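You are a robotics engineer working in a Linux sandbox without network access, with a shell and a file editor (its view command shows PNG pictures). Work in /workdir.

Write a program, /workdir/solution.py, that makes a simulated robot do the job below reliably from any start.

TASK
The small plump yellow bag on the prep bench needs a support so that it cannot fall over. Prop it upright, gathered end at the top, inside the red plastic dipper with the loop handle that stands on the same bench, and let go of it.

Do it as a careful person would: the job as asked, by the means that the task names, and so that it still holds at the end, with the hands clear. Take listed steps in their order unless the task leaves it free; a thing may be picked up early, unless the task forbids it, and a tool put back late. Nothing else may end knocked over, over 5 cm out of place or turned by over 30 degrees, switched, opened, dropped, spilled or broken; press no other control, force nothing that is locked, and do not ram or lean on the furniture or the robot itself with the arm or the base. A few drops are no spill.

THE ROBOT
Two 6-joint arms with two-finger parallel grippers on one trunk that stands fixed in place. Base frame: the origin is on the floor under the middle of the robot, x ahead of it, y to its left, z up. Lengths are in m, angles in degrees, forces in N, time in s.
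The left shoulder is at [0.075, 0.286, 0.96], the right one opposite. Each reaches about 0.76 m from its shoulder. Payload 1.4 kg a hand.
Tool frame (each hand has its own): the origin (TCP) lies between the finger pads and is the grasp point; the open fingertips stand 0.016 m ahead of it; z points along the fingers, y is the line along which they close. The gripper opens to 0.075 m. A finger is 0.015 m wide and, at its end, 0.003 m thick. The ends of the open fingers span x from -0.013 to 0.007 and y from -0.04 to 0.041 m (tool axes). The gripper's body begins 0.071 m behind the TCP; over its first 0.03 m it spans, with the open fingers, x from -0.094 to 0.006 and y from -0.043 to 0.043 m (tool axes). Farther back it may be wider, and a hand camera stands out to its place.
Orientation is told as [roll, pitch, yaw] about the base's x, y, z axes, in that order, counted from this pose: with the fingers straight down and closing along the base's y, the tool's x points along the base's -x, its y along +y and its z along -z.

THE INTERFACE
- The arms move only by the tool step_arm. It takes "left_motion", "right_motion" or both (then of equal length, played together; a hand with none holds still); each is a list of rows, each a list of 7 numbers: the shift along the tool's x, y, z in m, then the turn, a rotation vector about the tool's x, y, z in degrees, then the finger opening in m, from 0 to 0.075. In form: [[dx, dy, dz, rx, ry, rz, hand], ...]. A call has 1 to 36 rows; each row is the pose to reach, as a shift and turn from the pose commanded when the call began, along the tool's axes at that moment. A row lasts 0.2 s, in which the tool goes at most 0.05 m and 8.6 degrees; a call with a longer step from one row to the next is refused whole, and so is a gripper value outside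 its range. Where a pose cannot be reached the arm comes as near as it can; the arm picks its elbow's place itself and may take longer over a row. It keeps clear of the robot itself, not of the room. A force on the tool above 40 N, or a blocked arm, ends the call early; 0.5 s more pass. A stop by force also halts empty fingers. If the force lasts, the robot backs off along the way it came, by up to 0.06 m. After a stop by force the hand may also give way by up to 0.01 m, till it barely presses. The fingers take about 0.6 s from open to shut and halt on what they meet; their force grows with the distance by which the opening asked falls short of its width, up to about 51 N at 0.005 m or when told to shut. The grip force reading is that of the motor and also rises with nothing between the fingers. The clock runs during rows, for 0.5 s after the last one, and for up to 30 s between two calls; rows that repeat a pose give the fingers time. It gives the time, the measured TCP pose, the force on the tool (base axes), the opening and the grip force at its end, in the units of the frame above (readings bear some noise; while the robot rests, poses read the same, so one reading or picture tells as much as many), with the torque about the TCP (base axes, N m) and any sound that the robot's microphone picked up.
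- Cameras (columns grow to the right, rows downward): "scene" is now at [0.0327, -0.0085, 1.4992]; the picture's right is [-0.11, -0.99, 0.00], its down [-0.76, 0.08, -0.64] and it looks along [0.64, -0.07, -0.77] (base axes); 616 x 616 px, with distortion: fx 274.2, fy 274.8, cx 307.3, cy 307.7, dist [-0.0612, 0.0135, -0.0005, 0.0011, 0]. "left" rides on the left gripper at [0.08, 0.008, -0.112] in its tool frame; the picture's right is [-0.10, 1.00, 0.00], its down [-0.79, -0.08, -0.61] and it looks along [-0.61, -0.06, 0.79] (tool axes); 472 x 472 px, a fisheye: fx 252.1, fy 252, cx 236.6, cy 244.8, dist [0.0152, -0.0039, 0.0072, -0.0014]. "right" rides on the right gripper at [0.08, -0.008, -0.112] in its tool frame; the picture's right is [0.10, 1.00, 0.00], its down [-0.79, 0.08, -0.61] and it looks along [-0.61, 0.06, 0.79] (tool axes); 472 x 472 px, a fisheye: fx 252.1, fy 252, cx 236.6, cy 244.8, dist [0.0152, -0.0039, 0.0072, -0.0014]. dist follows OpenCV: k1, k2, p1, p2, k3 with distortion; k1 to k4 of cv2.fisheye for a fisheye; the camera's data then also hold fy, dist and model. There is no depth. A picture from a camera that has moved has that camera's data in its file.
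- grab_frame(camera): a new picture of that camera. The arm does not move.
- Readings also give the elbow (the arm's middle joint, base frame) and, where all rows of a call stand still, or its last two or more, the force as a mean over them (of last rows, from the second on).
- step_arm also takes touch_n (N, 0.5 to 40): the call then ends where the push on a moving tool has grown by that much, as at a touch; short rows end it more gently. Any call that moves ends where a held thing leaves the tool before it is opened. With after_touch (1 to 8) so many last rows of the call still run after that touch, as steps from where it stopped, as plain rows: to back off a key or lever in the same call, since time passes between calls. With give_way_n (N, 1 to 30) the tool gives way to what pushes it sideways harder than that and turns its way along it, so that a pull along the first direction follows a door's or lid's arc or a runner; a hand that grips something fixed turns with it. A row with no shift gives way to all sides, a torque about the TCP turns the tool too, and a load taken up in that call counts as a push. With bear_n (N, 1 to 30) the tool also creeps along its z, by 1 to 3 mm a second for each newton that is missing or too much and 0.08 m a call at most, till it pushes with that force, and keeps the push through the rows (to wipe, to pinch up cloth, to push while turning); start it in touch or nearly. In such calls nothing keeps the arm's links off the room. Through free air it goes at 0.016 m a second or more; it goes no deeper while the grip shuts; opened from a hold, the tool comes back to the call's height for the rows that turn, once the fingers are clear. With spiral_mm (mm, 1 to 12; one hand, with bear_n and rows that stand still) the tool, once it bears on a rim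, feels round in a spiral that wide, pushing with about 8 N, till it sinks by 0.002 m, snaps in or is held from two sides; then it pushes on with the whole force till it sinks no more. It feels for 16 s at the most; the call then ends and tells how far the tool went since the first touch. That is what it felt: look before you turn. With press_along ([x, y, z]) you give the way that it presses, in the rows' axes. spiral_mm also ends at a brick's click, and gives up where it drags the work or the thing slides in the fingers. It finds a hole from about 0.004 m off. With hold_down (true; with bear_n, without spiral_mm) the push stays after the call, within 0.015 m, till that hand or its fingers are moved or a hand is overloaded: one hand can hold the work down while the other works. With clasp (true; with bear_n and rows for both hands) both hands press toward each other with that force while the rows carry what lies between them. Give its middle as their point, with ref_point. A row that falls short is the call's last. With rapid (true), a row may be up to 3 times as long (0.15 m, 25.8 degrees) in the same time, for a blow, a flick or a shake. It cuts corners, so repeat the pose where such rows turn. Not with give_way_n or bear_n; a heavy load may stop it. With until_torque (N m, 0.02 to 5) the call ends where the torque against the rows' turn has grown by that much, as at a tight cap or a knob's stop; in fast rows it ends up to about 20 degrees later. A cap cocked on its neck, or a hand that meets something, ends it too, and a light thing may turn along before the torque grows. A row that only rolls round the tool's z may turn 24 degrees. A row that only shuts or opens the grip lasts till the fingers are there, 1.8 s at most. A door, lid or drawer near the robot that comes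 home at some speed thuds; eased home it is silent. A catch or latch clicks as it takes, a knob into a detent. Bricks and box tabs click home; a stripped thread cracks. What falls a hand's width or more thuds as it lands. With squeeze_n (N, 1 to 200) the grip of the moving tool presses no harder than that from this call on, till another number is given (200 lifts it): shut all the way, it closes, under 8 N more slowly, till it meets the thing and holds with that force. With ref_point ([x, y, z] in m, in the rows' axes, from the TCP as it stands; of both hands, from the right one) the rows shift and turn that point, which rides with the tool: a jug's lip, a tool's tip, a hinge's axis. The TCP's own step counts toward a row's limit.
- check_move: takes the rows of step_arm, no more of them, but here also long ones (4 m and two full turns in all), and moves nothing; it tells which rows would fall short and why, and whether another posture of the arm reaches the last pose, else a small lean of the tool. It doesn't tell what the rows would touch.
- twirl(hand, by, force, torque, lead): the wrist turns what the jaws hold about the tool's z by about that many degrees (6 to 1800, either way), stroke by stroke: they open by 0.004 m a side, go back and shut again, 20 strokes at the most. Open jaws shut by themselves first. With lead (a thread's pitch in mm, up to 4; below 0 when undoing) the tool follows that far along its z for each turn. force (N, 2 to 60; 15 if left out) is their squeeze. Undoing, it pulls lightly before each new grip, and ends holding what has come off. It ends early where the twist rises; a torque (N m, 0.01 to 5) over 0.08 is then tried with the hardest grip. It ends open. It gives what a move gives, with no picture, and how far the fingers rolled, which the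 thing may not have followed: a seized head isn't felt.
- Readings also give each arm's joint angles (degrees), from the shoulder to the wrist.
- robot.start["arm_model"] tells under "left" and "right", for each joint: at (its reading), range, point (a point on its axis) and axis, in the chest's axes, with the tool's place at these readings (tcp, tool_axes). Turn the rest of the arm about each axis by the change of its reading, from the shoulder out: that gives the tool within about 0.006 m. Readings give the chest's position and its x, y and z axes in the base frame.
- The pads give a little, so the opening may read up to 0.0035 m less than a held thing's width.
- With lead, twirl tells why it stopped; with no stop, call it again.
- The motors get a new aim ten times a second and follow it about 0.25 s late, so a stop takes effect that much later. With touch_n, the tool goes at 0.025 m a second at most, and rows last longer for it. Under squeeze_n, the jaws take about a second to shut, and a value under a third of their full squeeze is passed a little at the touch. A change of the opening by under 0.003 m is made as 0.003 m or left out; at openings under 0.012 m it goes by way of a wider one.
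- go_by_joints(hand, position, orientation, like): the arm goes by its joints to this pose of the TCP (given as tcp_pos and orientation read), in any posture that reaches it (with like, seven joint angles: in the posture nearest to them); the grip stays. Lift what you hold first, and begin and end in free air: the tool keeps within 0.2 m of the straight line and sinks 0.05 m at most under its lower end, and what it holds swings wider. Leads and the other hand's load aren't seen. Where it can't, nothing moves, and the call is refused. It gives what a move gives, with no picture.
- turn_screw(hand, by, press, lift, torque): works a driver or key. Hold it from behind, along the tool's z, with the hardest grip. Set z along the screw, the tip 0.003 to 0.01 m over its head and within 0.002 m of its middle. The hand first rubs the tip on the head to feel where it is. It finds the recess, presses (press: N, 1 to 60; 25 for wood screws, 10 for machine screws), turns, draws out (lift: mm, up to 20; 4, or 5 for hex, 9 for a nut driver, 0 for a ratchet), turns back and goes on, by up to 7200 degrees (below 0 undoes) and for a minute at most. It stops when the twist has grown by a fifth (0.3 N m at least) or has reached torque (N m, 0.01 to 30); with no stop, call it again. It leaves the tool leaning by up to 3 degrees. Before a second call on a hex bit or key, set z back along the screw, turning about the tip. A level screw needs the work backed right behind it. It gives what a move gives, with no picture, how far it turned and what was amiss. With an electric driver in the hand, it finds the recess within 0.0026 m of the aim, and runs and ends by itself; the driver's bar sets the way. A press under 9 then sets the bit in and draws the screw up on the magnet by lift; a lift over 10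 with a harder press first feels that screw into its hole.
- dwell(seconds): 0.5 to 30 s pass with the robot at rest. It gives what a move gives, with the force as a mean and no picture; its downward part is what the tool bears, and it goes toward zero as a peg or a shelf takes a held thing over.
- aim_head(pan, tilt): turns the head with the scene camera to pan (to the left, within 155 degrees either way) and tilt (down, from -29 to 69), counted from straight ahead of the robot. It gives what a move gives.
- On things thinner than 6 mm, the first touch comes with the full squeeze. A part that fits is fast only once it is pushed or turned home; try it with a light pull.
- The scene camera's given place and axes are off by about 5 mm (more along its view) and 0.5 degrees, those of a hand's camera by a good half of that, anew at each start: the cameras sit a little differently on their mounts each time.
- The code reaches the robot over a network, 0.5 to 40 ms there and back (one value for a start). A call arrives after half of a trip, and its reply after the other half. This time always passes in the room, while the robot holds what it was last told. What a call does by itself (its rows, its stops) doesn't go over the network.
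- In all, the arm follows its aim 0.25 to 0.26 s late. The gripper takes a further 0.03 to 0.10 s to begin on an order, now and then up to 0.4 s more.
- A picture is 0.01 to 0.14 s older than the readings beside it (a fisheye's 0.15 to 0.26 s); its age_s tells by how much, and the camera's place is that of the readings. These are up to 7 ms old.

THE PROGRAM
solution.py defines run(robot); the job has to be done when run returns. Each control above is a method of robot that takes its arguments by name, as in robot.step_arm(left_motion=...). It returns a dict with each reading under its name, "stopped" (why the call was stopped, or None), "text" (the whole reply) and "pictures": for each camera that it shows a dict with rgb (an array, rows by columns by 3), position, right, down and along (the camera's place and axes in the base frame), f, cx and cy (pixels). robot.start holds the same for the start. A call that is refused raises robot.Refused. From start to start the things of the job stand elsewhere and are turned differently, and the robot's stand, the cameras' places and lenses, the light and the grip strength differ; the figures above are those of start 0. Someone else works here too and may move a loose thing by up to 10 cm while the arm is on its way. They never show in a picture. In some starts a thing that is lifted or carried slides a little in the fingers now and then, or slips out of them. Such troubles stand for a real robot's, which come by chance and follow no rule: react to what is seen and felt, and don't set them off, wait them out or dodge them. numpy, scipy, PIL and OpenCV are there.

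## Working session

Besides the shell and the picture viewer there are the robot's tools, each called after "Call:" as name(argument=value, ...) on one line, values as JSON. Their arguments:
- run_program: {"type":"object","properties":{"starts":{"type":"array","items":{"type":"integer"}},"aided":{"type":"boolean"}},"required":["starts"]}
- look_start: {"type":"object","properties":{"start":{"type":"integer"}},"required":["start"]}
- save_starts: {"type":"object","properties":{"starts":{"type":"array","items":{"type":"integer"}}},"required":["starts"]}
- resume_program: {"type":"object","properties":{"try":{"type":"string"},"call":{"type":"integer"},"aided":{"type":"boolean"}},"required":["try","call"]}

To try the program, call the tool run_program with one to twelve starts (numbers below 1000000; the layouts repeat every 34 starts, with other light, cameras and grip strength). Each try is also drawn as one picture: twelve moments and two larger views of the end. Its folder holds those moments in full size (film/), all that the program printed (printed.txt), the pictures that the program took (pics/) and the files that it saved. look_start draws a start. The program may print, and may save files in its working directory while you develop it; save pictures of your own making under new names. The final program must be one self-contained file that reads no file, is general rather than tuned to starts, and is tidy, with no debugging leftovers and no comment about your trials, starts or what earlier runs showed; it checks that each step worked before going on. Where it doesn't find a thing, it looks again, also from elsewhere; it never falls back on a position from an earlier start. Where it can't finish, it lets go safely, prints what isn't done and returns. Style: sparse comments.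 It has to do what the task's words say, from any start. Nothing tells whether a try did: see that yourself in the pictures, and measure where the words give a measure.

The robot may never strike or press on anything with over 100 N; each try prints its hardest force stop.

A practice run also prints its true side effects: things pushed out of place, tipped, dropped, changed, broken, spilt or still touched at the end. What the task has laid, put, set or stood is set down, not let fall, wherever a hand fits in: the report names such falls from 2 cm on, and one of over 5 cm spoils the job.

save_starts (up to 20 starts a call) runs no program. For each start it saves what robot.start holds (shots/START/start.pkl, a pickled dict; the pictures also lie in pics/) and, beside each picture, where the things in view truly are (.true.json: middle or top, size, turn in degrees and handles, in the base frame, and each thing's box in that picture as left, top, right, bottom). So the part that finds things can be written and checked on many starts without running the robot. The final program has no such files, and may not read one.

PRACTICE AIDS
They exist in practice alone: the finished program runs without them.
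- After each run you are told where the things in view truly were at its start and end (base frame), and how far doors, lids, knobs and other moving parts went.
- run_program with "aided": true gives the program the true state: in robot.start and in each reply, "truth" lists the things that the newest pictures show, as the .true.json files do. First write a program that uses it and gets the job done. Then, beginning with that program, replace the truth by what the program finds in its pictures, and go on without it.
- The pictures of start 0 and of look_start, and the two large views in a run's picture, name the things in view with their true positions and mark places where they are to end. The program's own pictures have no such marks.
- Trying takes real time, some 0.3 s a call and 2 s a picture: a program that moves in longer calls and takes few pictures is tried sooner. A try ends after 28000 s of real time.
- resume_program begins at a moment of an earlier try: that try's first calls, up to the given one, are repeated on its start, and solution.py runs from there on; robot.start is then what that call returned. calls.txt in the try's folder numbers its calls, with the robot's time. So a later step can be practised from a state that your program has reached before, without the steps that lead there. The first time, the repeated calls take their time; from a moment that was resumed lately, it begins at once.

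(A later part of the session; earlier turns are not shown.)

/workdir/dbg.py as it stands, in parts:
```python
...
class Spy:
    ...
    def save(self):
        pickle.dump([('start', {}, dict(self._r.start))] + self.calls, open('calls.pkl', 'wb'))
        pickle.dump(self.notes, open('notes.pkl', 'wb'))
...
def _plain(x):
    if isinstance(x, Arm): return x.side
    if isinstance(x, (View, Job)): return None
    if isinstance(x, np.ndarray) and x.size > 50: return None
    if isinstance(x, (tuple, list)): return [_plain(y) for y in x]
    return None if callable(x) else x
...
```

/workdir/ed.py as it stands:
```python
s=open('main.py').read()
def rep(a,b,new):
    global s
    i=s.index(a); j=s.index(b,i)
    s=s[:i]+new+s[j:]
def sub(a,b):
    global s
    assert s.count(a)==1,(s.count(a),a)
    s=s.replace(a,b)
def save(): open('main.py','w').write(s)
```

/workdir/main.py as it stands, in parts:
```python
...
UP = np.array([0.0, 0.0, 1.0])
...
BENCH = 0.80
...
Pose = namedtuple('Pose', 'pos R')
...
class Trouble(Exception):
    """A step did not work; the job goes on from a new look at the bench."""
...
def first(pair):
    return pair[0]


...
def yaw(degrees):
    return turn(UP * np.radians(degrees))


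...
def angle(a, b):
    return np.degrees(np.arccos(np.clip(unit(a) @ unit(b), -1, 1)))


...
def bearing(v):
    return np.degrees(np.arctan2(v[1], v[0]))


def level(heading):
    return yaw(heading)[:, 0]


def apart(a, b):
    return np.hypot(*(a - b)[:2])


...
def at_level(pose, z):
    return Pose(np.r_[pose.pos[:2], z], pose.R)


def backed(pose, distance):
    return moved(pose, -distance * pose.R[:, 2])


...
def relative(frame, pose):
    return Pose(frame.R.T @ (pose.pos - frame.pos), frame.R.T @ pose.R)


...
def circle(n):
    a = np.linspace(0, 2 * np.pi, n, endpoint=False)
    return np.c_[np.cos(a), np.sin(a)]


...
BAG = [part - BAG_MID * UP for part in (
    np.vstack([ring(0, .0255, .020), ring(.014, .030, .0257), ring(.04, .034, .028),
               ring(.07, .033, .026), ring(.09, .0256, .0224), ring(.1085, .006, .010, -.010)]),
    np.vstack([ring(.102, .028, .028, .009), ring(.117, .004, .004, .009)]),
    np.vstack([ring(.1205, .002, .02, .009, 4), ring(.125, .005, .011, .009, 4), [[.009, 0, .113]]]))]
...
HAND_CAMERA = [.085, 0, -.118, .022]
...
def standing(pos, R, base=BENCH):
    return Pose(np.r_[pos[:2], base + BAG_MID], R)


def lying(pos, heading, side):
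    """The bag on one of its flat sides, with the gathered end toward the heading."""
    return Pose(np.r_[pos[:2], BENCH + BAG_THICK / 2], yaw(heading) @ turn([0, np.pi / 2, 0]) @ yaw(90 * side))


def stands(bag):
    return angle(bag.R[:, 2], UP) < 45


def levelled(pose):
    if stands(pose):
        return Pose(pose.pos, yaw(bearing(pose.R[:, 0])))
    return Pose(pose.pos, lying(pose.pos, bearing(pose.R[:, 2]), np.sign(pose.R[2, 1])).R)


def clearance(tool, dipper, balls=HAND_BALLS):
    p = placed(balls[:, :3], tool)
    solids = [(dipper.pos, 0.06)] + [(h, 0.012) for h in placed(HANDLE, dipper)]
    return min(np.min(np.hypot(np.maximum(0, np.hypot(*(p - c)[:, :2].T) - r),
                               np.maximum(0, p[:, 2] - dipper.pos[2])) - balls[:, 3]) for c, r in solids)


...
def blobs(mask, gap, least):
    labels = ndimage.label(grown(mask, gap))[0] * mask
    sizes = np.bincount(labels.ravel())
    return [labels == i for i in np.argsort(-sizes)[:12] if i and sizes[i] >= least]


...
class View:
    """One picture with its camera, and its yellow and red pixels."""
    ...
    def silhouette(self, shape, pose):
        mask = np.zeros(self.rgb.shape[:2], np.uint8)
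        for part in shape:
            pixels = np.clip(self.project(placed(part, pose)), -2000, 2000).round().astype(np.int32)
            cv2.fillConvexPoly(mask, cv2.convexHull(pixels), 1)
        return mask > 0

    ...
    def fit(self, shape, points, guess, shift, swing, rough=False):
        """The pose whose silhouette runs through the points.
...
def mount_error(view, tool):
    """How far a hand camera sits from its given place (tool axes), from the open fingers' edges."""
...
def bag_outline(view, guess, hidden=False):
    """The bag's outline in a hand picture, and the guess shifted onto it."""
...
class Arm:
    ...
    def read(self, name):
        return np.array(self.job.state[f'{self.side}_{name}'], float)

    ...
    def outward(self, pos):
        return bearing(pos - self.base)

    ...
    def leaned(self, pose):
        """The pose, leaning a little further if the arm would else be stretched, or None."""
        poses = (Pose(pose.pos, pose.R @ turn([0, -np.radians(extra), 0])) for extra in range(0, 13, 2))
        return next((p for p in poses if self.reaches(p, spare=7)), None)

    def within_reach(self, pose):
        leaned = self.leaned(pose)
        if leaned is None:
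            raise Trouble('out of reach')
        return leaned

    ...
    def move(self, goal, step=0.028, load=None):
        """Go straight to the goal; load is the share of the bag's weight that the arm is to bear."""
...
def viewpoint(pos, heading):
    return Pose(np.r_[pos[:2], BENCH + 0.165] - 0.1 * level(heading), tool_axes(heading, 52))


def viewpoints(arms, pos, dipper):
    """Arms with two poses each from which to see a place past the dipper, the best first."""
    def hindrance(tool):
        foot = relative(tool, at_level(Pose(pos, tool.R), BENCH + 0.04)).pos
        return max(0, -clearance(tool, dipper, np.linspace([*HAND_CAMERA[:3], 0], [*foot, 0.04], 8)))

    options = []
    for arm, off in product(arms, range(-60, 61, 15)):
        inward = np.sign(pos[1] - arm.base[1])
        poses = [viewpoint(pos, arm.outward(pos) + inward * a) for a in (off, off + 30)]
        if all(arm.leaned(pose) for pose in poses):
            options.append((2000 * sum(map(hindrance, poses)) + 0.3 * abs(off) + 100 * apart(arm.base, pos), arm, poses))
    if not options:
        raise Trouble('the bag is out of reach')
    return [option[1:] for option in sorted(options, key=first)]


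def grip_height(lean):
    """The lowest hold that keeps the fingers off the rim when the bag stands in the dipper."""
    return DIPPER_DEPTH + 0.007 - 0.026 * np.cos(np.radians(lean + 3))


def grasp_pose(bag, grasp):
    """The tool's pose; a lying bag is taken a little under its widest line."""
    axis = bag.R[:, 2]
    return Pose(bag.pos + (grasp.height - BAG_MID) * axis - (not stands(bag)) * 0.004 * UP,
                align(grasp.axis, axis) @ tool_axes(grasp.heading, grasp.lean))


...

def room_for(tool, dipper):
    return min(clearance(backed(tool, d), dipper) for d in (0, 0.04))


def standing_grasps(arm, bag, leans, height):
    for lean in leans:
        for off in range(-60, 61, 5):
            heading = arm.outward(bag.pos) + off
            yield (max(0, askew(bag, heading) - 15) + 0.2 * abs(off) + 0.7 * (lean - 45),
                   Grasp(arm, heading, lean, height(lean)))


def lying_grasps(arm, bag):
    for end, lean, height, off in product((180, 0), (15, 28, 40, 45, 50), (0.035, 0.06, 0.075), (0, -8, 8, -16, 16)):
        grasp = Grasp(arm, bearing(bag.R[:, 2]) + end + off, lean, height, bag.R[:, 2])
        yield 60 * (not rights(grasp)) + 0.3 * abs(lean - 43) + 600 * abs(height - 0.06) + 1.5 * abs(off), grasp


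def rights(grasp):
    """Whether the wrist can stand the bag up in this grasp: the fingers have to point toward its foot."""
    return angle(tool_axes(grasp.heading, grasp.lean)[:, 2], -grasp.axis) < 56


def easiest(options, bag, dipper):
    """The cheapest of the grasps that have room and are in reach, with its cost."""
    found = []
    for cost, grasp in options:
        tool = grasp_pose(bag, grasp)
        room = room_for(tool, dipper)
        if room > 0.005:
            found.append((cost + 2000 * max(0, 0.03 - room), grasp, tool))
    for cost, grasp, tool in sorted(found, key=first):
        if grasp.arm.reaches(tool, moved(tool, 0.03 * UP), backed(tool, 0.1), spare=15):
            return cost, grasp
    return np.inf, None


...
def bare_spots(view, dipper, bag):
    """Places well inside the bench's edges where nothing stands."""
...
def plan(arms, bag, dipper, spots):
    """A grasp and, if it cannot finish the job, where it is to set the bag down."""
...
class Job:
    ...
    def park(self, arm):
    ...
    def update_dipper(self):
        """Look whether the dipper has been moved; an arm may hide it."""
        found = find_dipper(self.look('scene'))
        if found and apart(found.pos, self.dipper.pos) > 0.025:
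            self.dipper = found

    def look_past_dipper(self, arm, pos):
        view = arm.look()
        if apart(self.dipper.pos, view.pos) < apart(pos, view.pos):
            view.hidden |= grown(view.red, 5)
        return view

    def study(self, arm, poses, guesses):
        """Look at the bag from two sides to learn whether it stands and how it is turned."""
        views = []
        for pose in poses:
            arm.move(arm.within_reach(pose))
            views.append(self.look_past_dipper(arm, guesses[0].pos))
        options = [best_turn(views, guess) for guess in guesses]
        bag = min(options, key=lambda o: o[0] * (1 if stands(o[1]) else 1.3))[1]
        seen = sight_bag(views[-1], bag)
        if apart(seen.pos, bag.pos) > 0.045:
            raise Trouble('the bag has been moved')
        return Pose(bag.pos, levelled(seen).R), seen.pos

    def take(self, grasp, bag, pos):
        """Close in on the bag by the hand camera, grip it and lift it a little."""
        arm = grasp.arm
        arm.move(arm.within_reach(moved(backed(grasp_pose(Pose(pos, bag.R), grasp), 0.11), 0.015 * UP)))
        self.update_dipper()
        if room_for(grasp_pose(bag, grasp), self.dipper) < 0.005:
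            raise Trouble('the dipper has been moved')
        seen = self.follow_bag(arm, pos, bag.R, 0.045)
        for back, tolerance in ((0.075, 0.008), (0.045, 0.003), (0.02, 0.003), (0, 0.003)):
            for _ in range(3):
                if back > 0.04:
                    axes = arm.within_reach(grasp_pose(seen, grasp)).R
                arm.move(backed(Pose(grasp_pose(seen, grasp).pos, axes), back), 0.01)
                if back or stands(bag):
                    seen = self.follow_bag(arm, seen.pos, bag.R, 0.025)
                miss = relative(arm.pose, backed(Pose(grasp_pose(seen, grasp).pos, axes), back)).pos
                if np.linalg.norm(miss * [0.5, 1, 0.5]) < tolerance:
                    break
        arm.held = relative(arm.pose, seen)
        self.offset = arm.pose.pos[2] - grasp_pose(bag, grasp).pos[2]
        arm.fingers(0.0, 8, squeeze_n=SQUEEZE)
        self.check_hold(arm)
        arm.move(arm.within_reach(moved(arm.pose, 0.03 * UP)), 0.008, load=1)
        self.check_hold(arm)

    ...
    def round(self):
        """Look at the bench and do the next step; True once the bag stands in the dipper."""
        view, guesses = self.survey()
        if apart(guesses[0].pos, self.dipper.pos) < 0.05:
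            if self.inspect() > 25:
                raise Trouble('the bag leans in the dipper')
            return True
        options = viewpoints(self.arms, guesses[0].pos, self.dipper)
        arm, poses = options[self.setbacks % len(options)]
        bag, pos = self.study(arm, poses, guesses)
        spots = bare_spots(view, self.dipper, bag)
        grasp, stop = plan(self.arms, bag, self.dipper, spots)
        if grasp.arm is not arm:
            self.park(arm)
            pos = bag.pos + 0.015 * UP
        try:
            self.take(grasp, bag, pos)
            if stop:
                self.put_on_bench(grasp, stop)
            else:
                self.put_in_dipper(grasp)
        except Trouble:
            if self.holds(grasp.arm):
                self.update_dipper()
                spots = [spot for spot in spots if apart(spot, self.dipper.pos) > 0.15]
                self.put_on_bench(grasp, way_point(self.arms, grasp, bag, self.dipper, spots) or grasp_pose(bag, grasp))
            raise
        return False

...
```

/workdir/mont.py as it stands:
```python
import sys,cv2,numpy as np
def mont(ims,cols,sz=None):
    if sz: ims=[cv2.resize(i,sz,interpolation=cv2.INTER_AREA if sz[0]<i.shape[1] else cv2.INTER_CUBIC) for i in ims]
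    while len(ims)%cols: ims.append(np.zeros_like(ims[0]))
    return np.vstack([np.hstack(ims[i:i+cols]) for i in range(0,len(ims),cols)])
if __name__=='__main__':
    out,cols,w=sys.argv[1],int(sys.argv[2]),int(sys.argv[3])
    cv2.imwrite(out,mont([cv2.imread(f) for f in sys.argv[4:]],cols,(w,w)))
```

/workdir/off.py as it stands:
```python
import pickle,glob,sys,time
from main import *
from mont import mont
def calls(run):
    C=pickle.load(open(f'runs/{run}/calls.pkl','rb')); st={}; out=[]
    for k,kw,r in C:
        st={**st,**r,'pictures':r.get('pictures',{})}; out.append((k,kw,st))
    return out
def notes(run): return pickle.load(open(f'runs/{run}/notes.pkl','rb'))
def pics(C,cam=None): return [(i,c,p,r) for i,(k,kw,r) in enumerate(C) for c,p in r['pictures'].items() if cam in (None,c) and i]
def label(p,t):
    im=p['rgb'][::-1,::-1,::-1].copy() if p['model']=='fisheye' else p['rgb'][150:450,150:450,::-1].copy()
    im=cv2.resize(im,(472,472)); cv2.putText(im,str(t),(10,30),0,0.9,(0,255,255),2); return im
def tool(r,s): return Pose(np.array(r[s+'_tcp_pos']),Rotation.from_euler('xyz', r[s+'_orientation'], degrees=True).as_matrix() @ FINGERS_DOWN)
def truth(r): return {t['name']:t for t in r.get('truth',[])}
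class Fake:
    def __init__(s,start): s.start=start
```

View /workdir/v/m1.png

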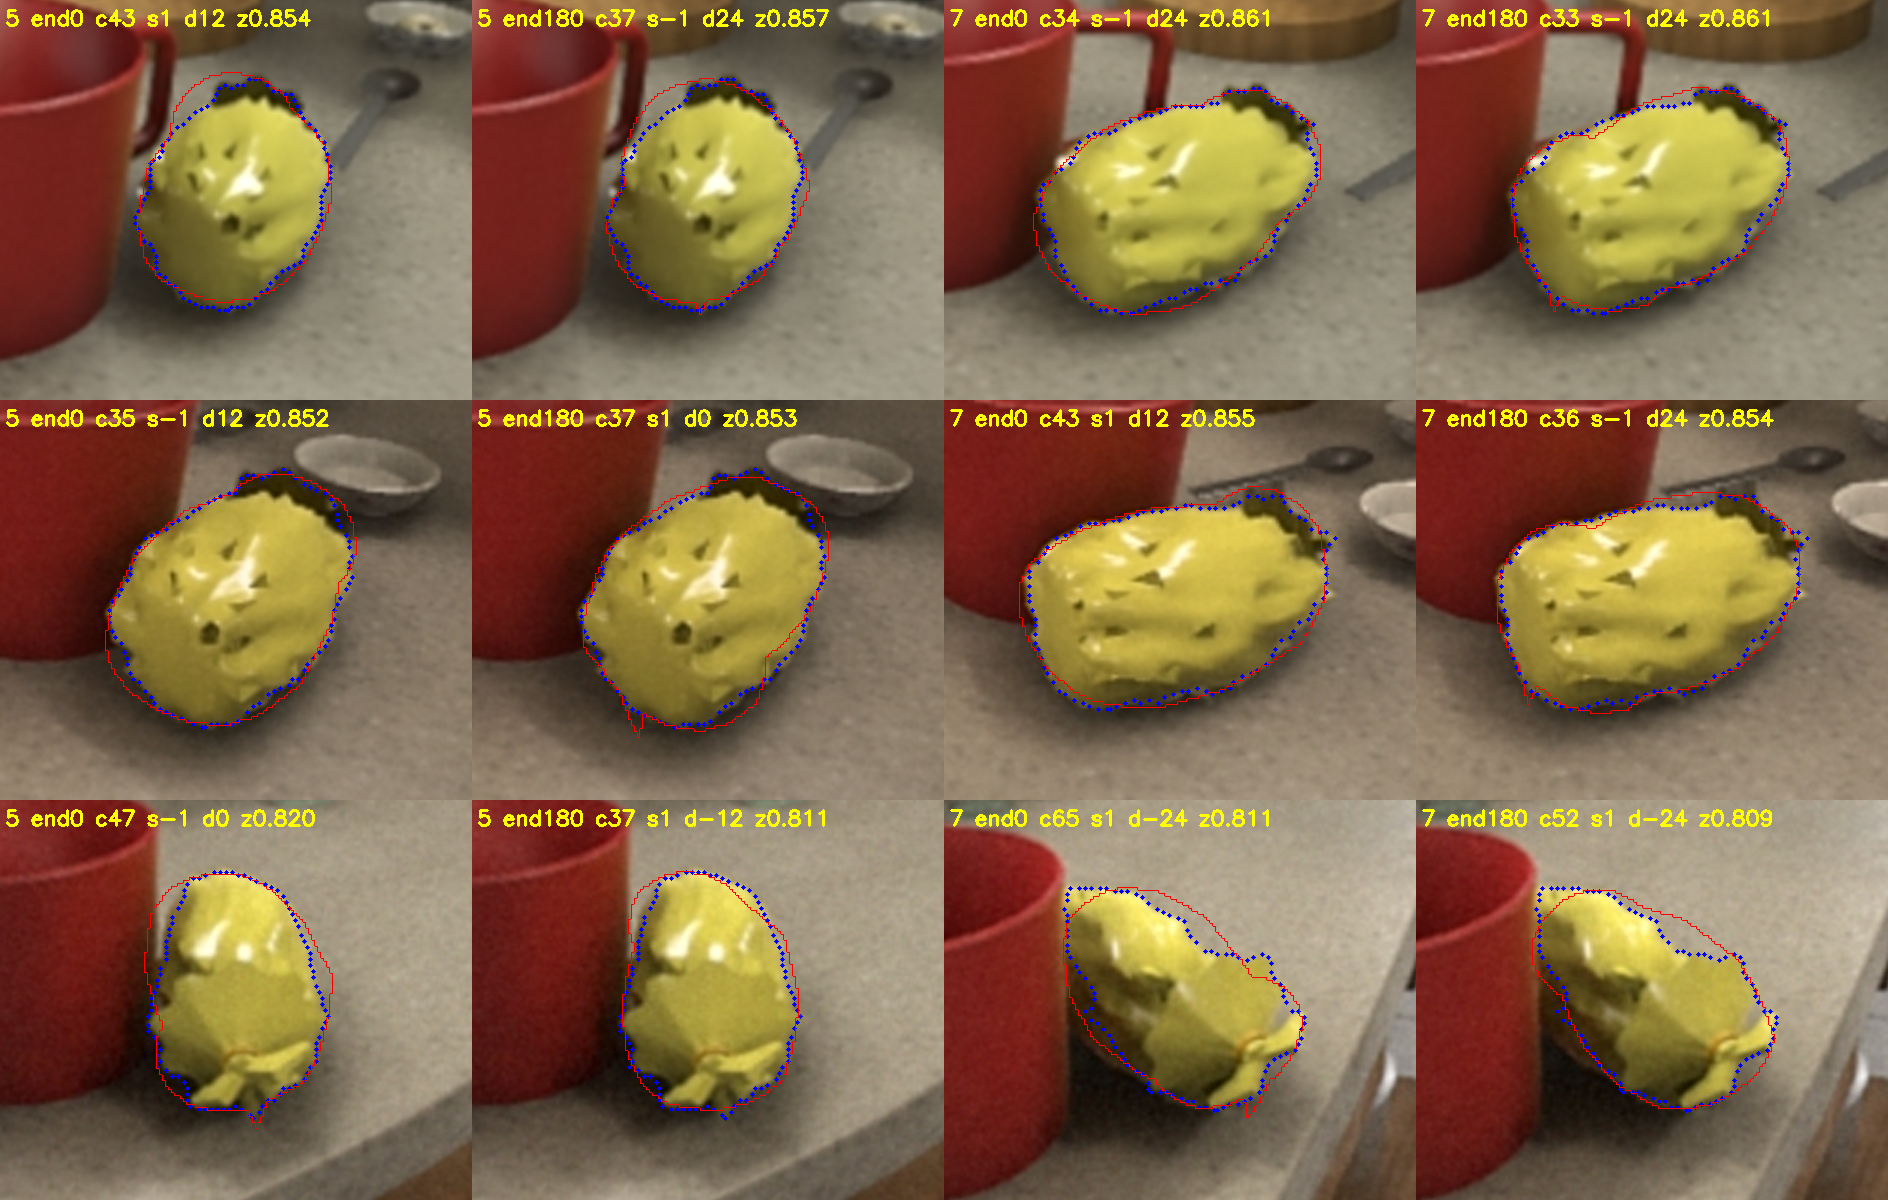

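```bash
cd /workdir && cat > e2.py <<'EOF'
from ed import *
rep("def viewpoints(arms, pos, dipper):", "def grip_height", '''def viewpoints(arms, bag, dipper):
    """Arms with two poses each from which to see the bag past the dipper and not end-on, the best first."""
    def hindrance(tool):
        foot = relative(tool, at_level(bag, BENCH + 0.04)).pos
        blocked = -clearance(tool, dipper, np.linspace([*HAND_CAMERA[:3], 0], [*foot, 0.04], 8))
        return 2000 * max(0, blocked) + 50 * abs(level(bearing(tool.R[:, 2])) @ bag.R[:, 2])

    options = []
    for arm, off in product(arms, range(-60, 61, 15)):
        inward = np.sign(bag.pos[1] - arm.base[1])
        poses = [viewpoint(bag.pos, arm.outward(bag.pos) + inward * a) for a in (off, off + 30)]
        if all(arm.leaned(pose) for pose in poses):
            options.append((sum(map(hindrance, poses)) + 0.3 * abs(off) + 100 * apart(arm.base, bag.pos), arm, poses))
    if not options:
        raise Trouble('the bag is out of reach')
    return [option[1:] for option in sorted(options, key=first)]


''')
rep("    def study(self, arm, poses, guesses):", "        options = [best_turn", '''    def use(self, arm):
        for other in self.arms:
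            if other is not arm:
                self.park(other)

    def study(self, guesses, likely):
        """Look at the bag from two sides to learn whether it stands and how it is turned."""
        options = viewpoints(self.arms, likely, self.dipper)[:3]
        arm, poses = options[self.setbacks % len(options)]
        self.use(arm)
        views = []
        for pose in poses:
            arm.move(arm.within_reach(pose))
            views.append(self.look_past_dipper(arm, likely.pos))
''')
sub("        return Pose(bag.pos, levelled(seen).R), seen.pos\n", "        return Pose(bag.pos, levelled(seen).R), {arm: seen.pos}\n")
rep("        options = viewpoints(self.arms, guesses[0].pos", "        try:\n            self.take", '''        bag, seen_by = self.study(guesses, standing(guesses[0].pos, np.eye(3)))
        if not stands(bag):
            bag, seen_by = self.study([bag], bag)
        spots = bare_spots(view, self.dipper, bag)
        grasp, stop = plan(self.arms, bag, self.dipper, spots)
        self.use(grasp.arm)
''')
sub("self.take(grasp, bag, pos)", "self.take(grasp, bag, seen_by.get(grasp.arm, bag.pos + 0.015 * UP))")
rep("def room_for(tool, dipper):", "def standing_grasps", '''def room_for(tool, dipper, distances=(0, 0.04)):
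    return min(clearance(backed(tool, d), dipper) for d in distances)


def slips_past(tool, dipper):
    """Whether the fingers get under the rim's height beside the dipper, so that they can at most nudge it."""
    return min(room_for(tool, dipper, (0.08, 0.1, 0.12)), clearance(tool, dipper, np.array([HAND_CAMERA]))) > 0.003


''')
sub("        if room > 0.005:\n", "        if room > 0.005 or not stands(bag) and slips_past(tool, dipper):\n")
sub('''        self.update_dipper()
        if room_for(grasp_pose(bag, grasp), self.dipper) < 0.005:
''', '''        if self.update_dipper() and room_for(grasp_pose(bag, grasp), self.dipper) < 0.005:
''')
sub('''        if found and apart(found.pos, self.dipper.pos) > 0.025:
            self.dipper = found
''', '''        shifted = found and apart(found.pos, self.dipper.pos) > 0.025
        if shifted:
            self.dipper = found
        return shifted
''')
save()
EOF
python e2.py && cat main.py dbg.py > solution.py && cat > t13.py <<'EOF'
from off import *
C=calls('024_start8'); job=Job(Fake(C[0][2]))
cases={'8':((.582,.04),184,(.553,.128),159),'4':((.641,.046),16,(.548,.101),-2),'9':((.659,.007),12,(.622,.088),116),'18':((.52,.047),160,(.575,.118),66)}
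for k,(b,h,d,dy) in cases.items():
    bag=lying(np.array(b)-0.007*level(h)[:2],h,1); dip=Pose(np.r_[d,.89],yaw(dy)); out=[]
    o=viewpoints(job.arms,bag,dip); print(k,[(a.side[0],[round(bearing(p.R[:,2])) for p in ps]) for a,ps in o[:4]])
    c,g=easiest([o for arm in job.arms for o in lying_grasps(arm,bag)],bag,dip)
    print('  ',c,g and (g.arm.side,g[1:4],rights(g)))
EOF
python t13.py
```

```text
8 [('r', [48, 78]), ('r', [33, 63]), ('r', [18, 48]), ('r', [3, 33])]
   87.1 ('left', (np.float64(3.9999999999999716), 50, 0.075), np.True_)
4 [('r', [46, 76]), ('r', [31, 61]), ('r', [16, 46]), ('l', [-39, -69])]
   inf None
9 [('r', [42, 72]), ('r', [27, 57]), ('r', [12, 42]), ('r', [-3, 27])]
   151.6 ('right', (np.float64(12.0), 45, 0.035), np.False_)
18 [('r', [51, 81]), ('r', [36, 66]), ('r', [66, 96]), ('r', [21, 51])]
   76.6 ('left', (np.float64(340.0), 45, 0.06), np.True_)
```

Call:
resume_program(try="011_start8", call=33, aided=true)

```text
start 8: the program crashed; ended at 183 s after 102 calls; force stops 0; side effects: none; picture: runs/031_start8/film.png
truly, at the start (base frame, m): mung bean packet middle [0.623, -0.154, 0.857], turned -165.0 degrees; water dipper middle [0.534, 0.113, 0.845], turned 148.0 degrees
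truly, at the end (base frame, m): mung bean packet middle [0.568, 0.148, 0.861], turned -176.0 degrees; dipper top [0.562, 0.151, 0.804], turned 164.0 degrees; water dipper middle [0.539, 0.157, 0.845], turned 164.0 degrees
truly, parts that move: spoon drawer slides from 0 (shut) to 315 (open) mm: 0 at the start, 0 to 0 on the way, 0 at the end; utensil drawer slides from 0 (shut) to 315 (open) mm: 0 at the start, 0 to 0 on the way, 0 at the end; chopstick drawer slides from 0 (shut) to 315 (open) mm: 0 at the start, 0 to 0 on the way, 0 at the end
11 plan lies -173 [0.59 0.03] left h 7 l 50 0.06 askew 90 [0.58 0.28 0.86]
57 plan stands [0.59 0.27] left h -13 l 45 0.076 askew 0 None
inspect 1.4
Traceback (most recent call last):
  File "solution.py", line 1102, in run
    spy.grab_frame(camera='scene'); spy.save()
                                    ~~~~~~~~^^
  File "solution.py", line 1073, in save
    pickle.dump(self.notes, open('notes.pkl', 'wb'))
    ~~~~~~~~~~~^^^^^^^^^^^^^^^^^^^^^^^^^^^^^^^^^^^^^
_pickle.PicklingError: Can't pickle <class '<run_path>.Arm'>: import of module '<run_path>' failed
```

Call:
resume_program(try="011_start9", call=37, aided=true)

```text
start 9: the program crashed; ended at 756 s after 517 calls; force stops 0; side effects: none; picture: runs/032_start9/film.png
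truly, at the start (base frame, m): mung bean packet middle [0.556, -0.084, 0.857], turned -155.0 degrees; water dipper middle [0.611, 0.108, 0.845], turned 117.0 degrees
truly, at the end (base frame, m): mung bean packet middle [0.456, -0.096, 0.825], turned 178.0 degrees; dipper top [0.628, 0.102, 0.804], turned 120.0 degrees
truly, parts that move: spoon drawer slides from 0 (shut) to 315 (open) mm: 0 at the start, 0 to 0 on the way, 0 at the end; utensil drawer slides from 0 (shut) to 315 (open) mm: 0 at the start, 0 to 0 on the way, 0 at the end
11 plan lies -138 [0.66 0.01] right h 42 l 45 0.075 askew 90 [ 0.53 -0.11  0.88]
33 put_on_bench TROUBLE out of reach
34 put_on_bench TROUBLE out of reach
34 round TROUBLE out of reach
101 plan lies 24 [ 0.63 -0.02] right h 24 l 45 0.035 askew 90 [ 0.53 -0.15  0.82]
148 plan lies 90 [ 0.54 -0.14] left h 278 l 50 0.06 askew 82 [0.53 0.28 0.86]
163 put_on_bench TROUBLE out of reach
164 put_on_bench TROUBLE out of reach
164 round TROUBLE out of reach
224 plan lies 92 [ 0.51 -0.12] left h 272 l 45 0.06 askew 90 [0.55 0.31 0.86]
239 put_on_bench TROUBLE out of reach
240 put_on_bench TROUBLE out of reach
240 round TROUBLE out of reach
299 plan lies 89 [ 0.48 -0.1 ] left h 269 l 45 0.06 askew 90 [0.55 0.31 0.86]
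314 put_on_bench TROUBLE out of reach
315 put_on_bench TROUBLE out of reach
315 round TROUBLE out of reach
374 plan lies 90 [ 0.47 -0.1 ] left h 270 l 45 0.06 askew 90 [0.55 0.31 0.86]
389 put_on_bench TROUBLE out of reach
390 put_on_bench TROUBLE out of reach
390 round TROUBLE out of reach
449 plan lies 90 [ 0.47 -0.1 ] left h 270 l 45 0.06 askew 90 [0.55 0.31 0.86]
464 put_on_bench TROUBLE out of reach
465 put_on_bench TROUBLE out of reach
465 round TROUBLE out of reach
Not done: the bag does not stand upright in the dipper; out of reach.
Traceback (most recent call last):
  File "solution.py", line 1102, in run
    spy.grab_frame(camera='scene'); spy.save()
                                    ~~~~~~~~^^
  File "solution.py", line 1073, in save
    pickle.dump(self.notes, open('notes.pkl', 'wb'))
    ~~~~~~~~~~~^^^^^^^^^^^^^^^^^^^^^^^^^^^^^^^^^^^^^
_pickle.PicklingError: Can't pickle <class '<run_path>.Arm'>: import of module '<run_path>' failed
```

Call:
resume_program(try="011_start4", call=35, aided=true)

```text
start 4: the program crashed; ended at 587 s after 391 calls; force stops 0; side effects: mung bean packet on the floor; picture: runs/033_start4/film.png
truly, at the start (base frame, m): mung bean packet middle [0.51, -0.067, 0.857], turned -146.0 degrees; water dipper middle [0.577, 0.086, 0.845], turned -4.0 degrees
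truly, at the end (base frame, m): mung bean packet middle [-0.136, -0.498, 0.025], turned -127.0 degrees; dipper top [0.543, 0.133, 0.804], turned 1.0 degrees; water dipper middle [0.567, 0.133, 0.845], turned 1.0 degrees
truly, parts that move: spoon drawer slides from 0 (shut) to 315 (open) mm: 0 at the start, 0 to 0 on the way, 0 at the end; utensil drawer slides from 0 (shut) to 315 (open) mm: 0 at the start, 0 to 0 on the way, 0 at the end
11 plan lies -134 [0.63 0.06] right h 46 l 50 0.06 askew 90 [ 0.52 -0.08  0.86]
28 put_on_bench TROUBLE out of reach
30 put_on_bench TROUBLE out of reach
30 round TROUBLE out of reach
91 plan lies 30 [0.61 0.04] right h 30 l 45 0.035 askew 90 [ 0.53 -0.18  0.82]
139 round TROUBLE no hand can take the bag where it is
150 plan lies 92 [ 0.53 -0.16] left h 280 l 50 0.06 askew 82 [0.53 0.31 0.86]
167 put_on_bench TROUBLE out of reach
169 put_on_bench TROUBLE out of reach
169 round TROUBLE out of reach
228 plan lies 88 [ 0.49 -0.13] left h 268 l 40 0.06 askew 90 [0.55 0.31 0.86]
243 put_on_bench TROUBLE out of reach
244 put_on_bench TROUBLE out of reach
244 round TROUBLE out of reach
303 plan lies 93 [ 0.46 -0.1 ] left h 273 l 45 0.06 askew 90 [0.55 0.31 0.86]
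314 round TROUBLE the bag does not look as expected
325 plan lies 90 [ 0.46 -0.1 ] left h 270 l 40 0.06 askew 90 [0.55 0.31 0.86]
340 put_on_bench TROUBLE out of reach
341 put_on_bench TROUBLE out of reach
341 round TROUBLE out of reach
Not done: the bag does not stand upright in the dipper; out of reach.
Traceback (most recent call last):
  File "solution.py", line 1102, in run
    spy.grab_frame(camera='scene'); spy.save()
                                    ~~~~~~~~^^
  File "solution.py", line 1073, in save
    pickle.dump(self.notes, open('notes.pkl', 'wb'))
    ~~~~~~~~~~~^^^^^^^^^^^^^^^^^^^^^^^^^^^^^^^^^^^^^
_pickle.PicklingError: Can't pickle <class '<run_path>.Arm'>: import of module '<run_path>' failed
```

Call:
resume_program(try="011_start18", call=33, aided=true)

```text
start 18: the program crashed; ended at 305 s after 178 calls; force stops 0; side effects: none; picture: runs/034_start18/film.png
truly, at the start (base frame, m): mung bean packet middle [0.593, -0.132, 0.857], turned -166.0 degrees; water dipper middle [0.576, 0.114, 0.845], turned 69.0 degrees
truly, at the end (base frame, m): mung bean packet middle [0.614, 0.119, 0.861], turned 152.0 degrees; dipper top [0.606, 0.118, 0.804], turned 69.0 degrees
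truly, parts that move: spoon drawer slides from 0 (shut) to 315 (open) mm: 0 at the start, 0 to 0 on the way, 0 at the end; chopstick drawer slides from 0 (shut) to 315 (open) mm: 0 at the start, 0 to 0 on the way, 0 at the end
13 plan lies 151 [0.52 0.05] left h 331 l 45 0.06 askew 90 [0.55 0.28 0.86]
26 round TROUBLE the bag does not look as expected
39 plan lies 145 [0.52 0.05] left h 325 l 40 0.075 askew 90 [0.55 0.28 0.88]
89 plan lies -156 [0.52 0.26] left h 24 l 45 0.06 askew 90 [0.55 0.28 0.86]
130 plan stands [0.53 0.29] left h -22 l 45 0.076 askew 12 None
inspect 3.9
Traceback (most recent call last):
  File "solution.py", line 1102, in run
    spy.grab_frame(camera='scene'); spy.save()
                                    ~~~~~~~~^^
  File "solution.py", line 1073, in save
    pickle.dump(self.notes, open('notes.pkl', 'wb'))
    ~~~~~~~~~~~^^^^^^^^^^^^^^^^^^^^^^^^^^^^^^^^^^^^^
_pickle.PicklingError: Can't pickle <class '<run_path>.Arm'>: import of module '<run_path>' failed
```

```bash
cd /workdir && python - <<'EOF'
s=open('dbg.py').read()
s=s.replace("    if isinstance(x, (tuple, list)):","    if isinstance(x, dict): return [_plain(y) for y in x.items()]\n    if isinstance(x, (tuple, list)):")
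open('dbg.py','w').write(s)
EOF
cat > t14.py <<'EOF'
from off import *
ims=[]
for run,h in (('033_start4',16),('032_start9',12),('034_start18',160)):
    C=calls(run); P=pics(C)
    mounts={c:mount_error(View(p),tool(r,c)) for i,c,p,r in P[:2]}
    B=truth(C[3][2])['mung bean packet']
    for i,c,p,r in [x for x in P if x[1]!='scene' and x[0]>2][2:4]:
        v=View(p); t=tool(r,c); v.pos=v.pos+t.R@mounts[c]
        for end in (0,180):
            best=None
            for side in (1,-1):
              for da in (-24,-12,0,12,24):
                g=lying(np.array(B['centre']),h+end+da,side)
                pts,sh=bag_outline(v,g); pos=v.fit(BAG,pts,sh,0.03,[3,1,.1],rough=True).pose.pos
                f=v.fit(BAG,pts,Pose(pos,g.R),0.03,[3,2,.1])
                if best is None or f.cost<best[0].cost: best=f,side,da
            im=v.rgb[:,:,::-1].copy(); im=cv2.resize(im,None,fx=3,fy=3,interpolation=cv2.INTER_CUBIC)
            for q in pts: cv2.circle(im,tuple((q*3+1).astype(int)),2,(255,0,0),-1)
            m=cv2.resize(v.silhouette(BAG,best[0].pose).astype(np.uint8),None,fx=3,fy=3,interpolation=cv2.INTER_NEAREST)
            cv2.drawContours(im,cv2.findContours(m,1,1)[0],-1,(0,0,255),1)
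            cx,cy=(pts.mean(0)*3).astype(int); im=im[max(0,cy-200):cy+200,cx-236:cx+236][::-1,::-1].copy(); im=cv2.resize(im,(472,400))
            cv2.putText(im,f'{i} end{end} c{best[0].cost:.0f} s{best[1]} d{best[2]} z{best[0].pose.pos[2]:.3f}',(5,25),0,0.7,(0,255,255),2); ims.append(im)
cv2.imwrite('v/m1.png',mont(ims,4))
EOF
python t14.py
```

```text
(no output)
```

View /workdir/v/m1.png

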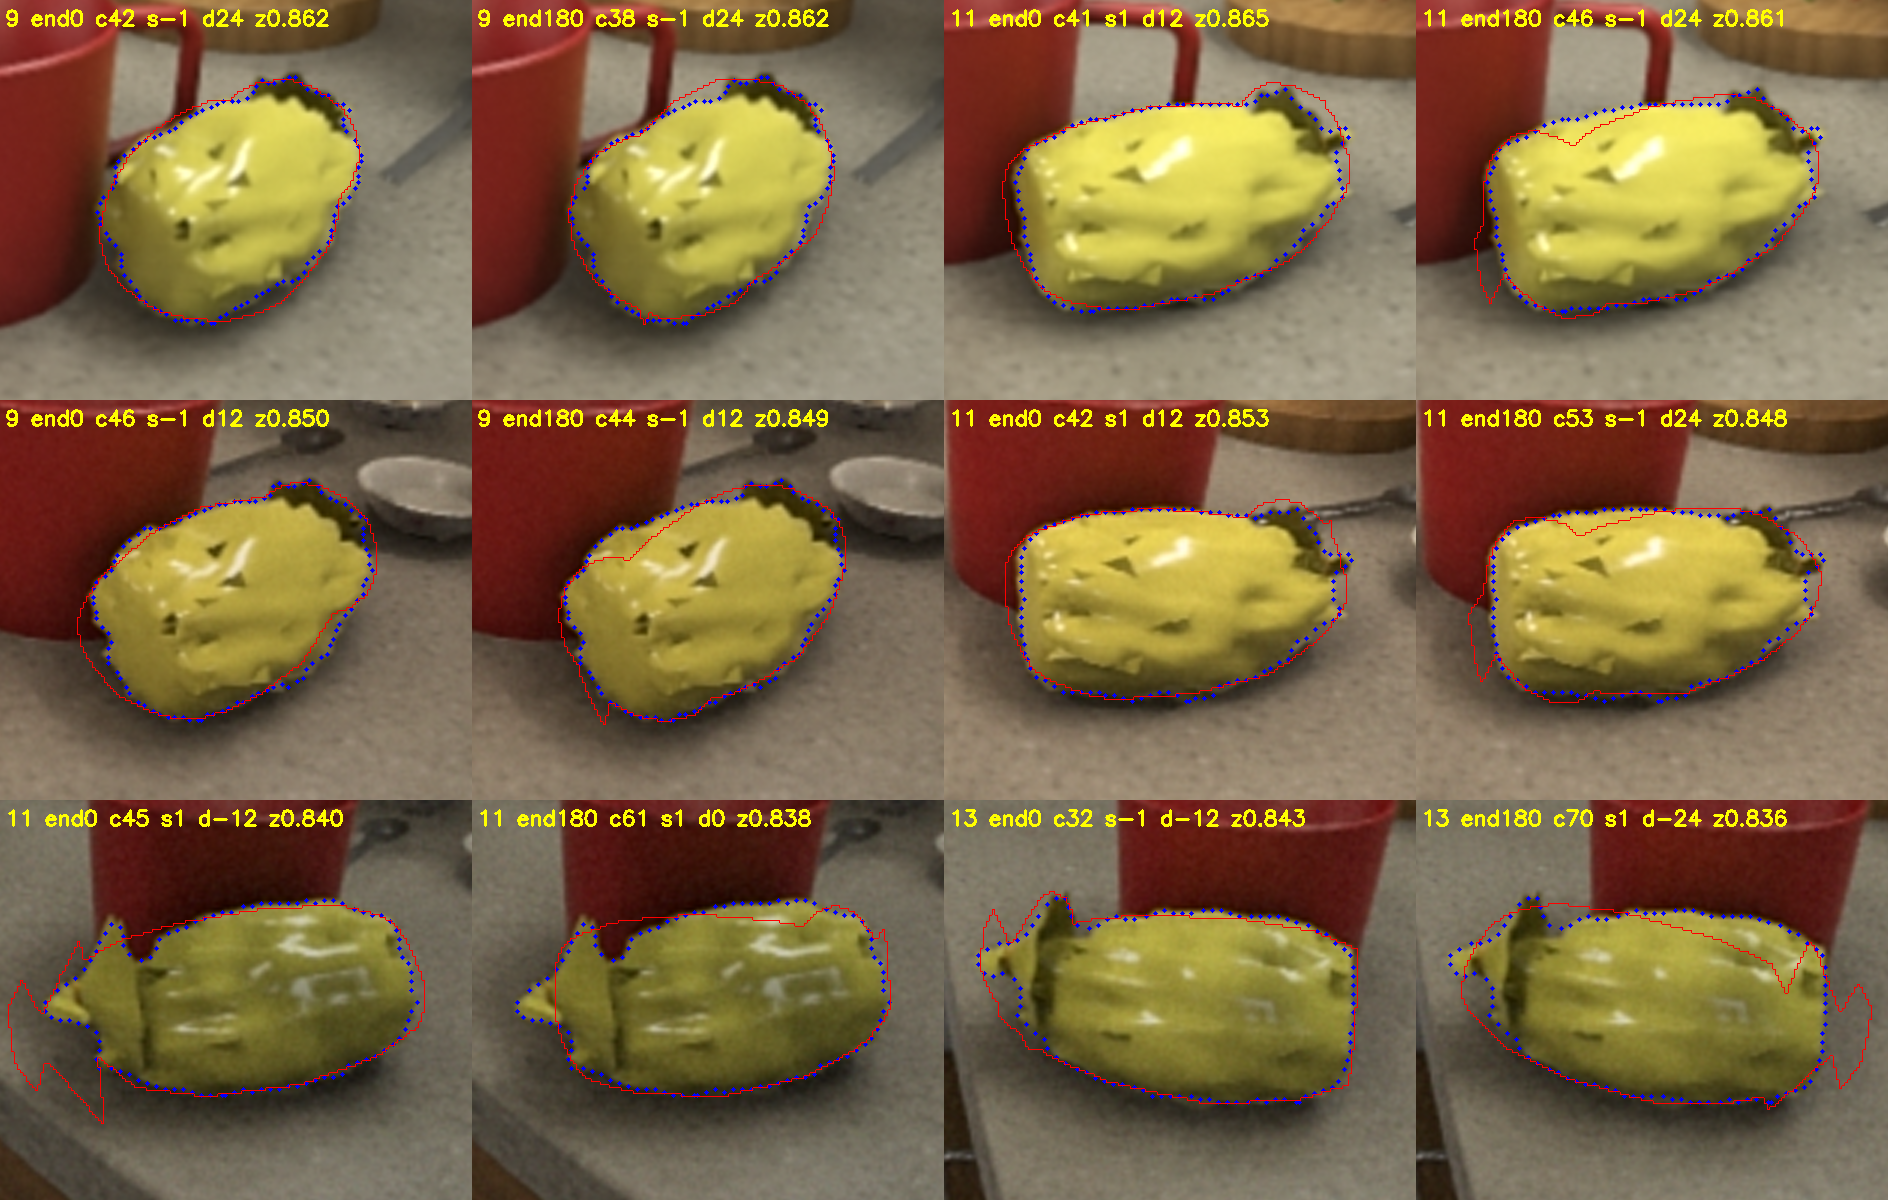

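```bash
cd /workdir && cat > t15.py <<'EOF'
from off import *
from multiprocessing import Pool
jobs=[]
for run,h,n in (('033_start4',16,4),('032_start9',12,4),('034_start18',160,4),('031_start8',184,4),('025_start15',-127,2),('026_start2',-165,2)):
    C=calls(run); P=pics(C)
    mounts={c:mount_error(View(p),tool(r,c)) for i,c,p,r in P[:2]}
    B=truth(C[3][2])['mung bean packet']; h=B['yaw']+90 if abs((B['yaw']+90-h+180)%360-180)<90 else B['yaw']-90
    for i,c,p,r in [x for x in P if x[1]!='scene' and x[0]>2][:n]:
        jobs.append((run,i,p,tool(r,c).R@mounts[c],B,h))
def f(j):
    run,i,p,m,B,h=j
    v=View(p); v.pos=v.pos+m
    g0=lying(np.array(B['centre']),h,1)
    pts,sh=bag_outline(v,g0); pos=v.fit(BAG,pts,sh,0.03,[3,1,.1],rough=True).pose.pos
    blob=max(blobs(v.yellow,2,200),key=lambda b:(b&v.silhouette(BAG,Pose(pos,g0.R))).sum()); blob=ndimage.binary_fill_holes(blob)
    out=np.zeros((2,8,5,2))
    for a,end in enumerate((0,180)):
        for b,roll in enumerate(range(0,360,45)):
            for c,da in enumerate((-24,-12,0,12,24)):
                ft=v.fit(BAG,pts,Pose(pos,yaw(end+da)@g0.R@yaw(roll)),0.03,[3,2,.1]); s=v.silhouette(BAG,ft.pose)
                out[a,b,c]=ft.cost,100*(1-(s&blob).sum()/(s|blob).sum())
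    return run,i,abs((bearing(g0.pos-v.pos)-h+90)%180-90),out
if __name__=='__main__':
    R=Pool(4).map(f,jobs); pickle.dump(R,open('t15.pkl','wb'))
    for run,i,ang,o in R:
        k=np.unravel_index(o[0,...,0].argmin(),(8,5))
        print(run,i,'view %.0f'%ang,'flat',o[:,::4,:,0].min((1,2)).round(),'roll',o[...,0].min((1,2)).round(),'best roll',k[0]*45,'da',k[1]*12-24,'iou',o[...,1].min((1,2)).round(1))
EOF
OMP_NUM_THREADS=1 python t15.py
```

```text
033_start4 5 view 14 flat [44. 39.] roll [27. 32.] best roll 270 da 12 iou [7.3 8.6]
033_start4 7 view 42 flat [35. 33.] roll [32. 33.] best roll 45 da 0 iou [6.8 8. ]
033_start4 9 view 31 flat [42. 38.] roll [35. 29.] best roll 45 da 0 iou [7.5 7.5]
033_start4 11 view 61 flat [42. 46.] roll [22. 44.] best roll 45 da 12 iou [ 5.7 10.2]
032_start9 5 view 19 flat [36. 39.] roll [26. 39.] best roll 45 da 0 iou [5.8 9.1]
032_start9 7 view 47 flat [45. 38.] roll [25. 38.] best roll 45 da 0 iou [6.5 7.5]
032_start9 9 view 32 flat [46. 44.] roll [25. 33.] best roll 45 da 0 iou [6.2 7.6]
032_start9 11 view 62 flat [42. 50.] roll [22. 41.] best roll 45 da 0 iou [ 5.8 10.5]
034_start18 5 view 11 flat [49. 41.] roll [29. 30.] best roll 90 da -12 iou [8.4 7.9]
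034_start18 7 view 41 flat [69. 53.] roll [55. 53.] best roll 135 da -12 iou [15.1 15.2]
034_start18 11 view 58 flat [45. 61.] roll [20. 61.] best roll 135 da 0 iou [ 6.1 11.6]
034_start18 13 view 87 flat [32. 64.] roll [19. 60.] best roll 90 da -12 iou [ 5.5 16.9]
031_start8 5 view 32 flat [29. 53.] roll [29. 52.] best roll 180 da 0 iou [ 7.4 11.5]
031_start8 7 view 59 flat [30. 62.] roll [24. 61.] best roll 90 da 0 iou [ 7.1 12.8]
031_start8 9 view 48 flat [43. 66.] roll [32. 65.] best roll 135 da 0 iou [ 8.3 14.2]
031_start8 11 view 78 flat [26. 55.] roll [23. 55.] best roll 90 da 0 iou [ 6.4 14.8]
025_start15 5 view 62 flat [31. 62.] roll [31. 57.] best roll 0 da -12 iou [ 8.6 14.6]
025_start15 7 view 31 flat [38. 43.] roll [38. 43.] best roll 180 da 0 iou [9.2 9.3]
026_start2 5 view 30 flat [33. 45.] roll [23. 41.] best roll 135 da 0 iou [ 5.8 10. ]
026_start2 7 view 58 flat [23. 56.] roll [23. 56.] best roll 180 da 12 iou [ 7.3 12.8]
```

```bash
cd /workdir && python - <<'EOF'
from off import *
for run,rng in (('032_start9',list(range(29,38))+list(range(158,168))),):
    C=calls(run)
    for i in rng:
        k,kw,r=C[i]
        if k!='step_arm': continue
        s='left' if 'left_motion' in kw else 'right'; t=tool(r,s)
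        print(i,s,len(kw[s+'_motion']),(t.pos*1000).round(),f"h{bearing(t.R[:,1])-90:.0f} l{angle(t.R[:,2],-UP)*-np.sign(t.R[2,0]):.0f}",r[s+'_joint angles'],r[s+'_opening'])
print(C[0][2]['arm_model']['left']['range'])
EOF
```

```text
29 right 6 [645.  -3. 849.] h33 l45 [26.0, 68.4, 0.0, 37.1, 29.4, 85.2, -5.3] 0.075
30 right 3 [643.  -1. 843.] h34 l44 [26.2, 69.7, 0.0, 35.4, 30.7, 85.0, -5.5] 0.075
31 right 8 [641.  -1. 839.] h34 l44 [26.3, 70.0, 0.0, 35.5, 31.0, 84.7, -5.5] 0.0626
32 right 6 [640.  -2. 866.] h34 l43 [26.2, 70.1, 0.0, 28.8, 38.0, 84.7, -5.6] 0.0626
33 right 13 [ 588.  -32. 1005.] h33 l43 [25.9, 49.7, 0.0, 35.7, 51.8, 84.8, -5.5] 0.0626
35 right 3 [ 587.  -33. 1000.] h33 l43 [25.9, 48.8, 0.0, 38.3, 50.3, 84.8, -5.5] 0.0626
36 right 3 [ 587.  -32. 1000.] h33 l43 [25.9, 48.8, 0.0, 38.3, 50.1, 84.8, -5.5] 0.0626
37 right 3 [588. -32. 992.] h33 l43 [25.8, 48.6, 0.0, 40.5, 48.4, 84.7, -5.5] 0.0626
158 left 5 [ 528. -116.  829.] h-81 l51 [34.8, 64.4, 0.0, 50.6, 25.0, 55.6, -33.5] 0.0746
160 left 5 [ 533. -135.  818.] h-82 l51 [36.1, 70.8, 0.0, 40.8, 27.5, 56.3, -32.6] 0.0746
161 left 8 [ 533. -135.  818.] h-82 l51 [36.1, 71.0, 0.0, 40.2, 28.2, 56.3, -32.6] 0.0593
162 left 6 [ 531. -134.  841.] h-82 l50 [36.2, 69.7, 0.0, 37.2, 33.1, 56.4, -32.5] 0.0593
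163 left 11 [ 506. -112.  964.] h-82 l50 [35.9, 57.8, 0.0, 31.9, 50.7, 56.3, -33.0] 0.0593
165 left 3 [ 508. -112.  966.] h-82 l51 [35.8, 57.0, 0.0, 33.5, 49.2, 56.2, -33.0] 0.0593
166 left 3 [ 504. -112.  960.] h-82 l50 [36.0, 57.0, 0.0, 34.2, 49.5, 56.4, -32.8] 0.0593
167 left 3 [ 508. -111.  961.] h-82 l50 [35.8, 56.9, 0.0, 34.4, 48.9, 56.4, -33.3] 0.0593
[[-148.0, 173.0], [-88.0, 118.0], [0.0, 0.0], [2.0, 175.0], [-88.0, 88.0], [2.0, 178.0], [-118.0, 118.0]]
```

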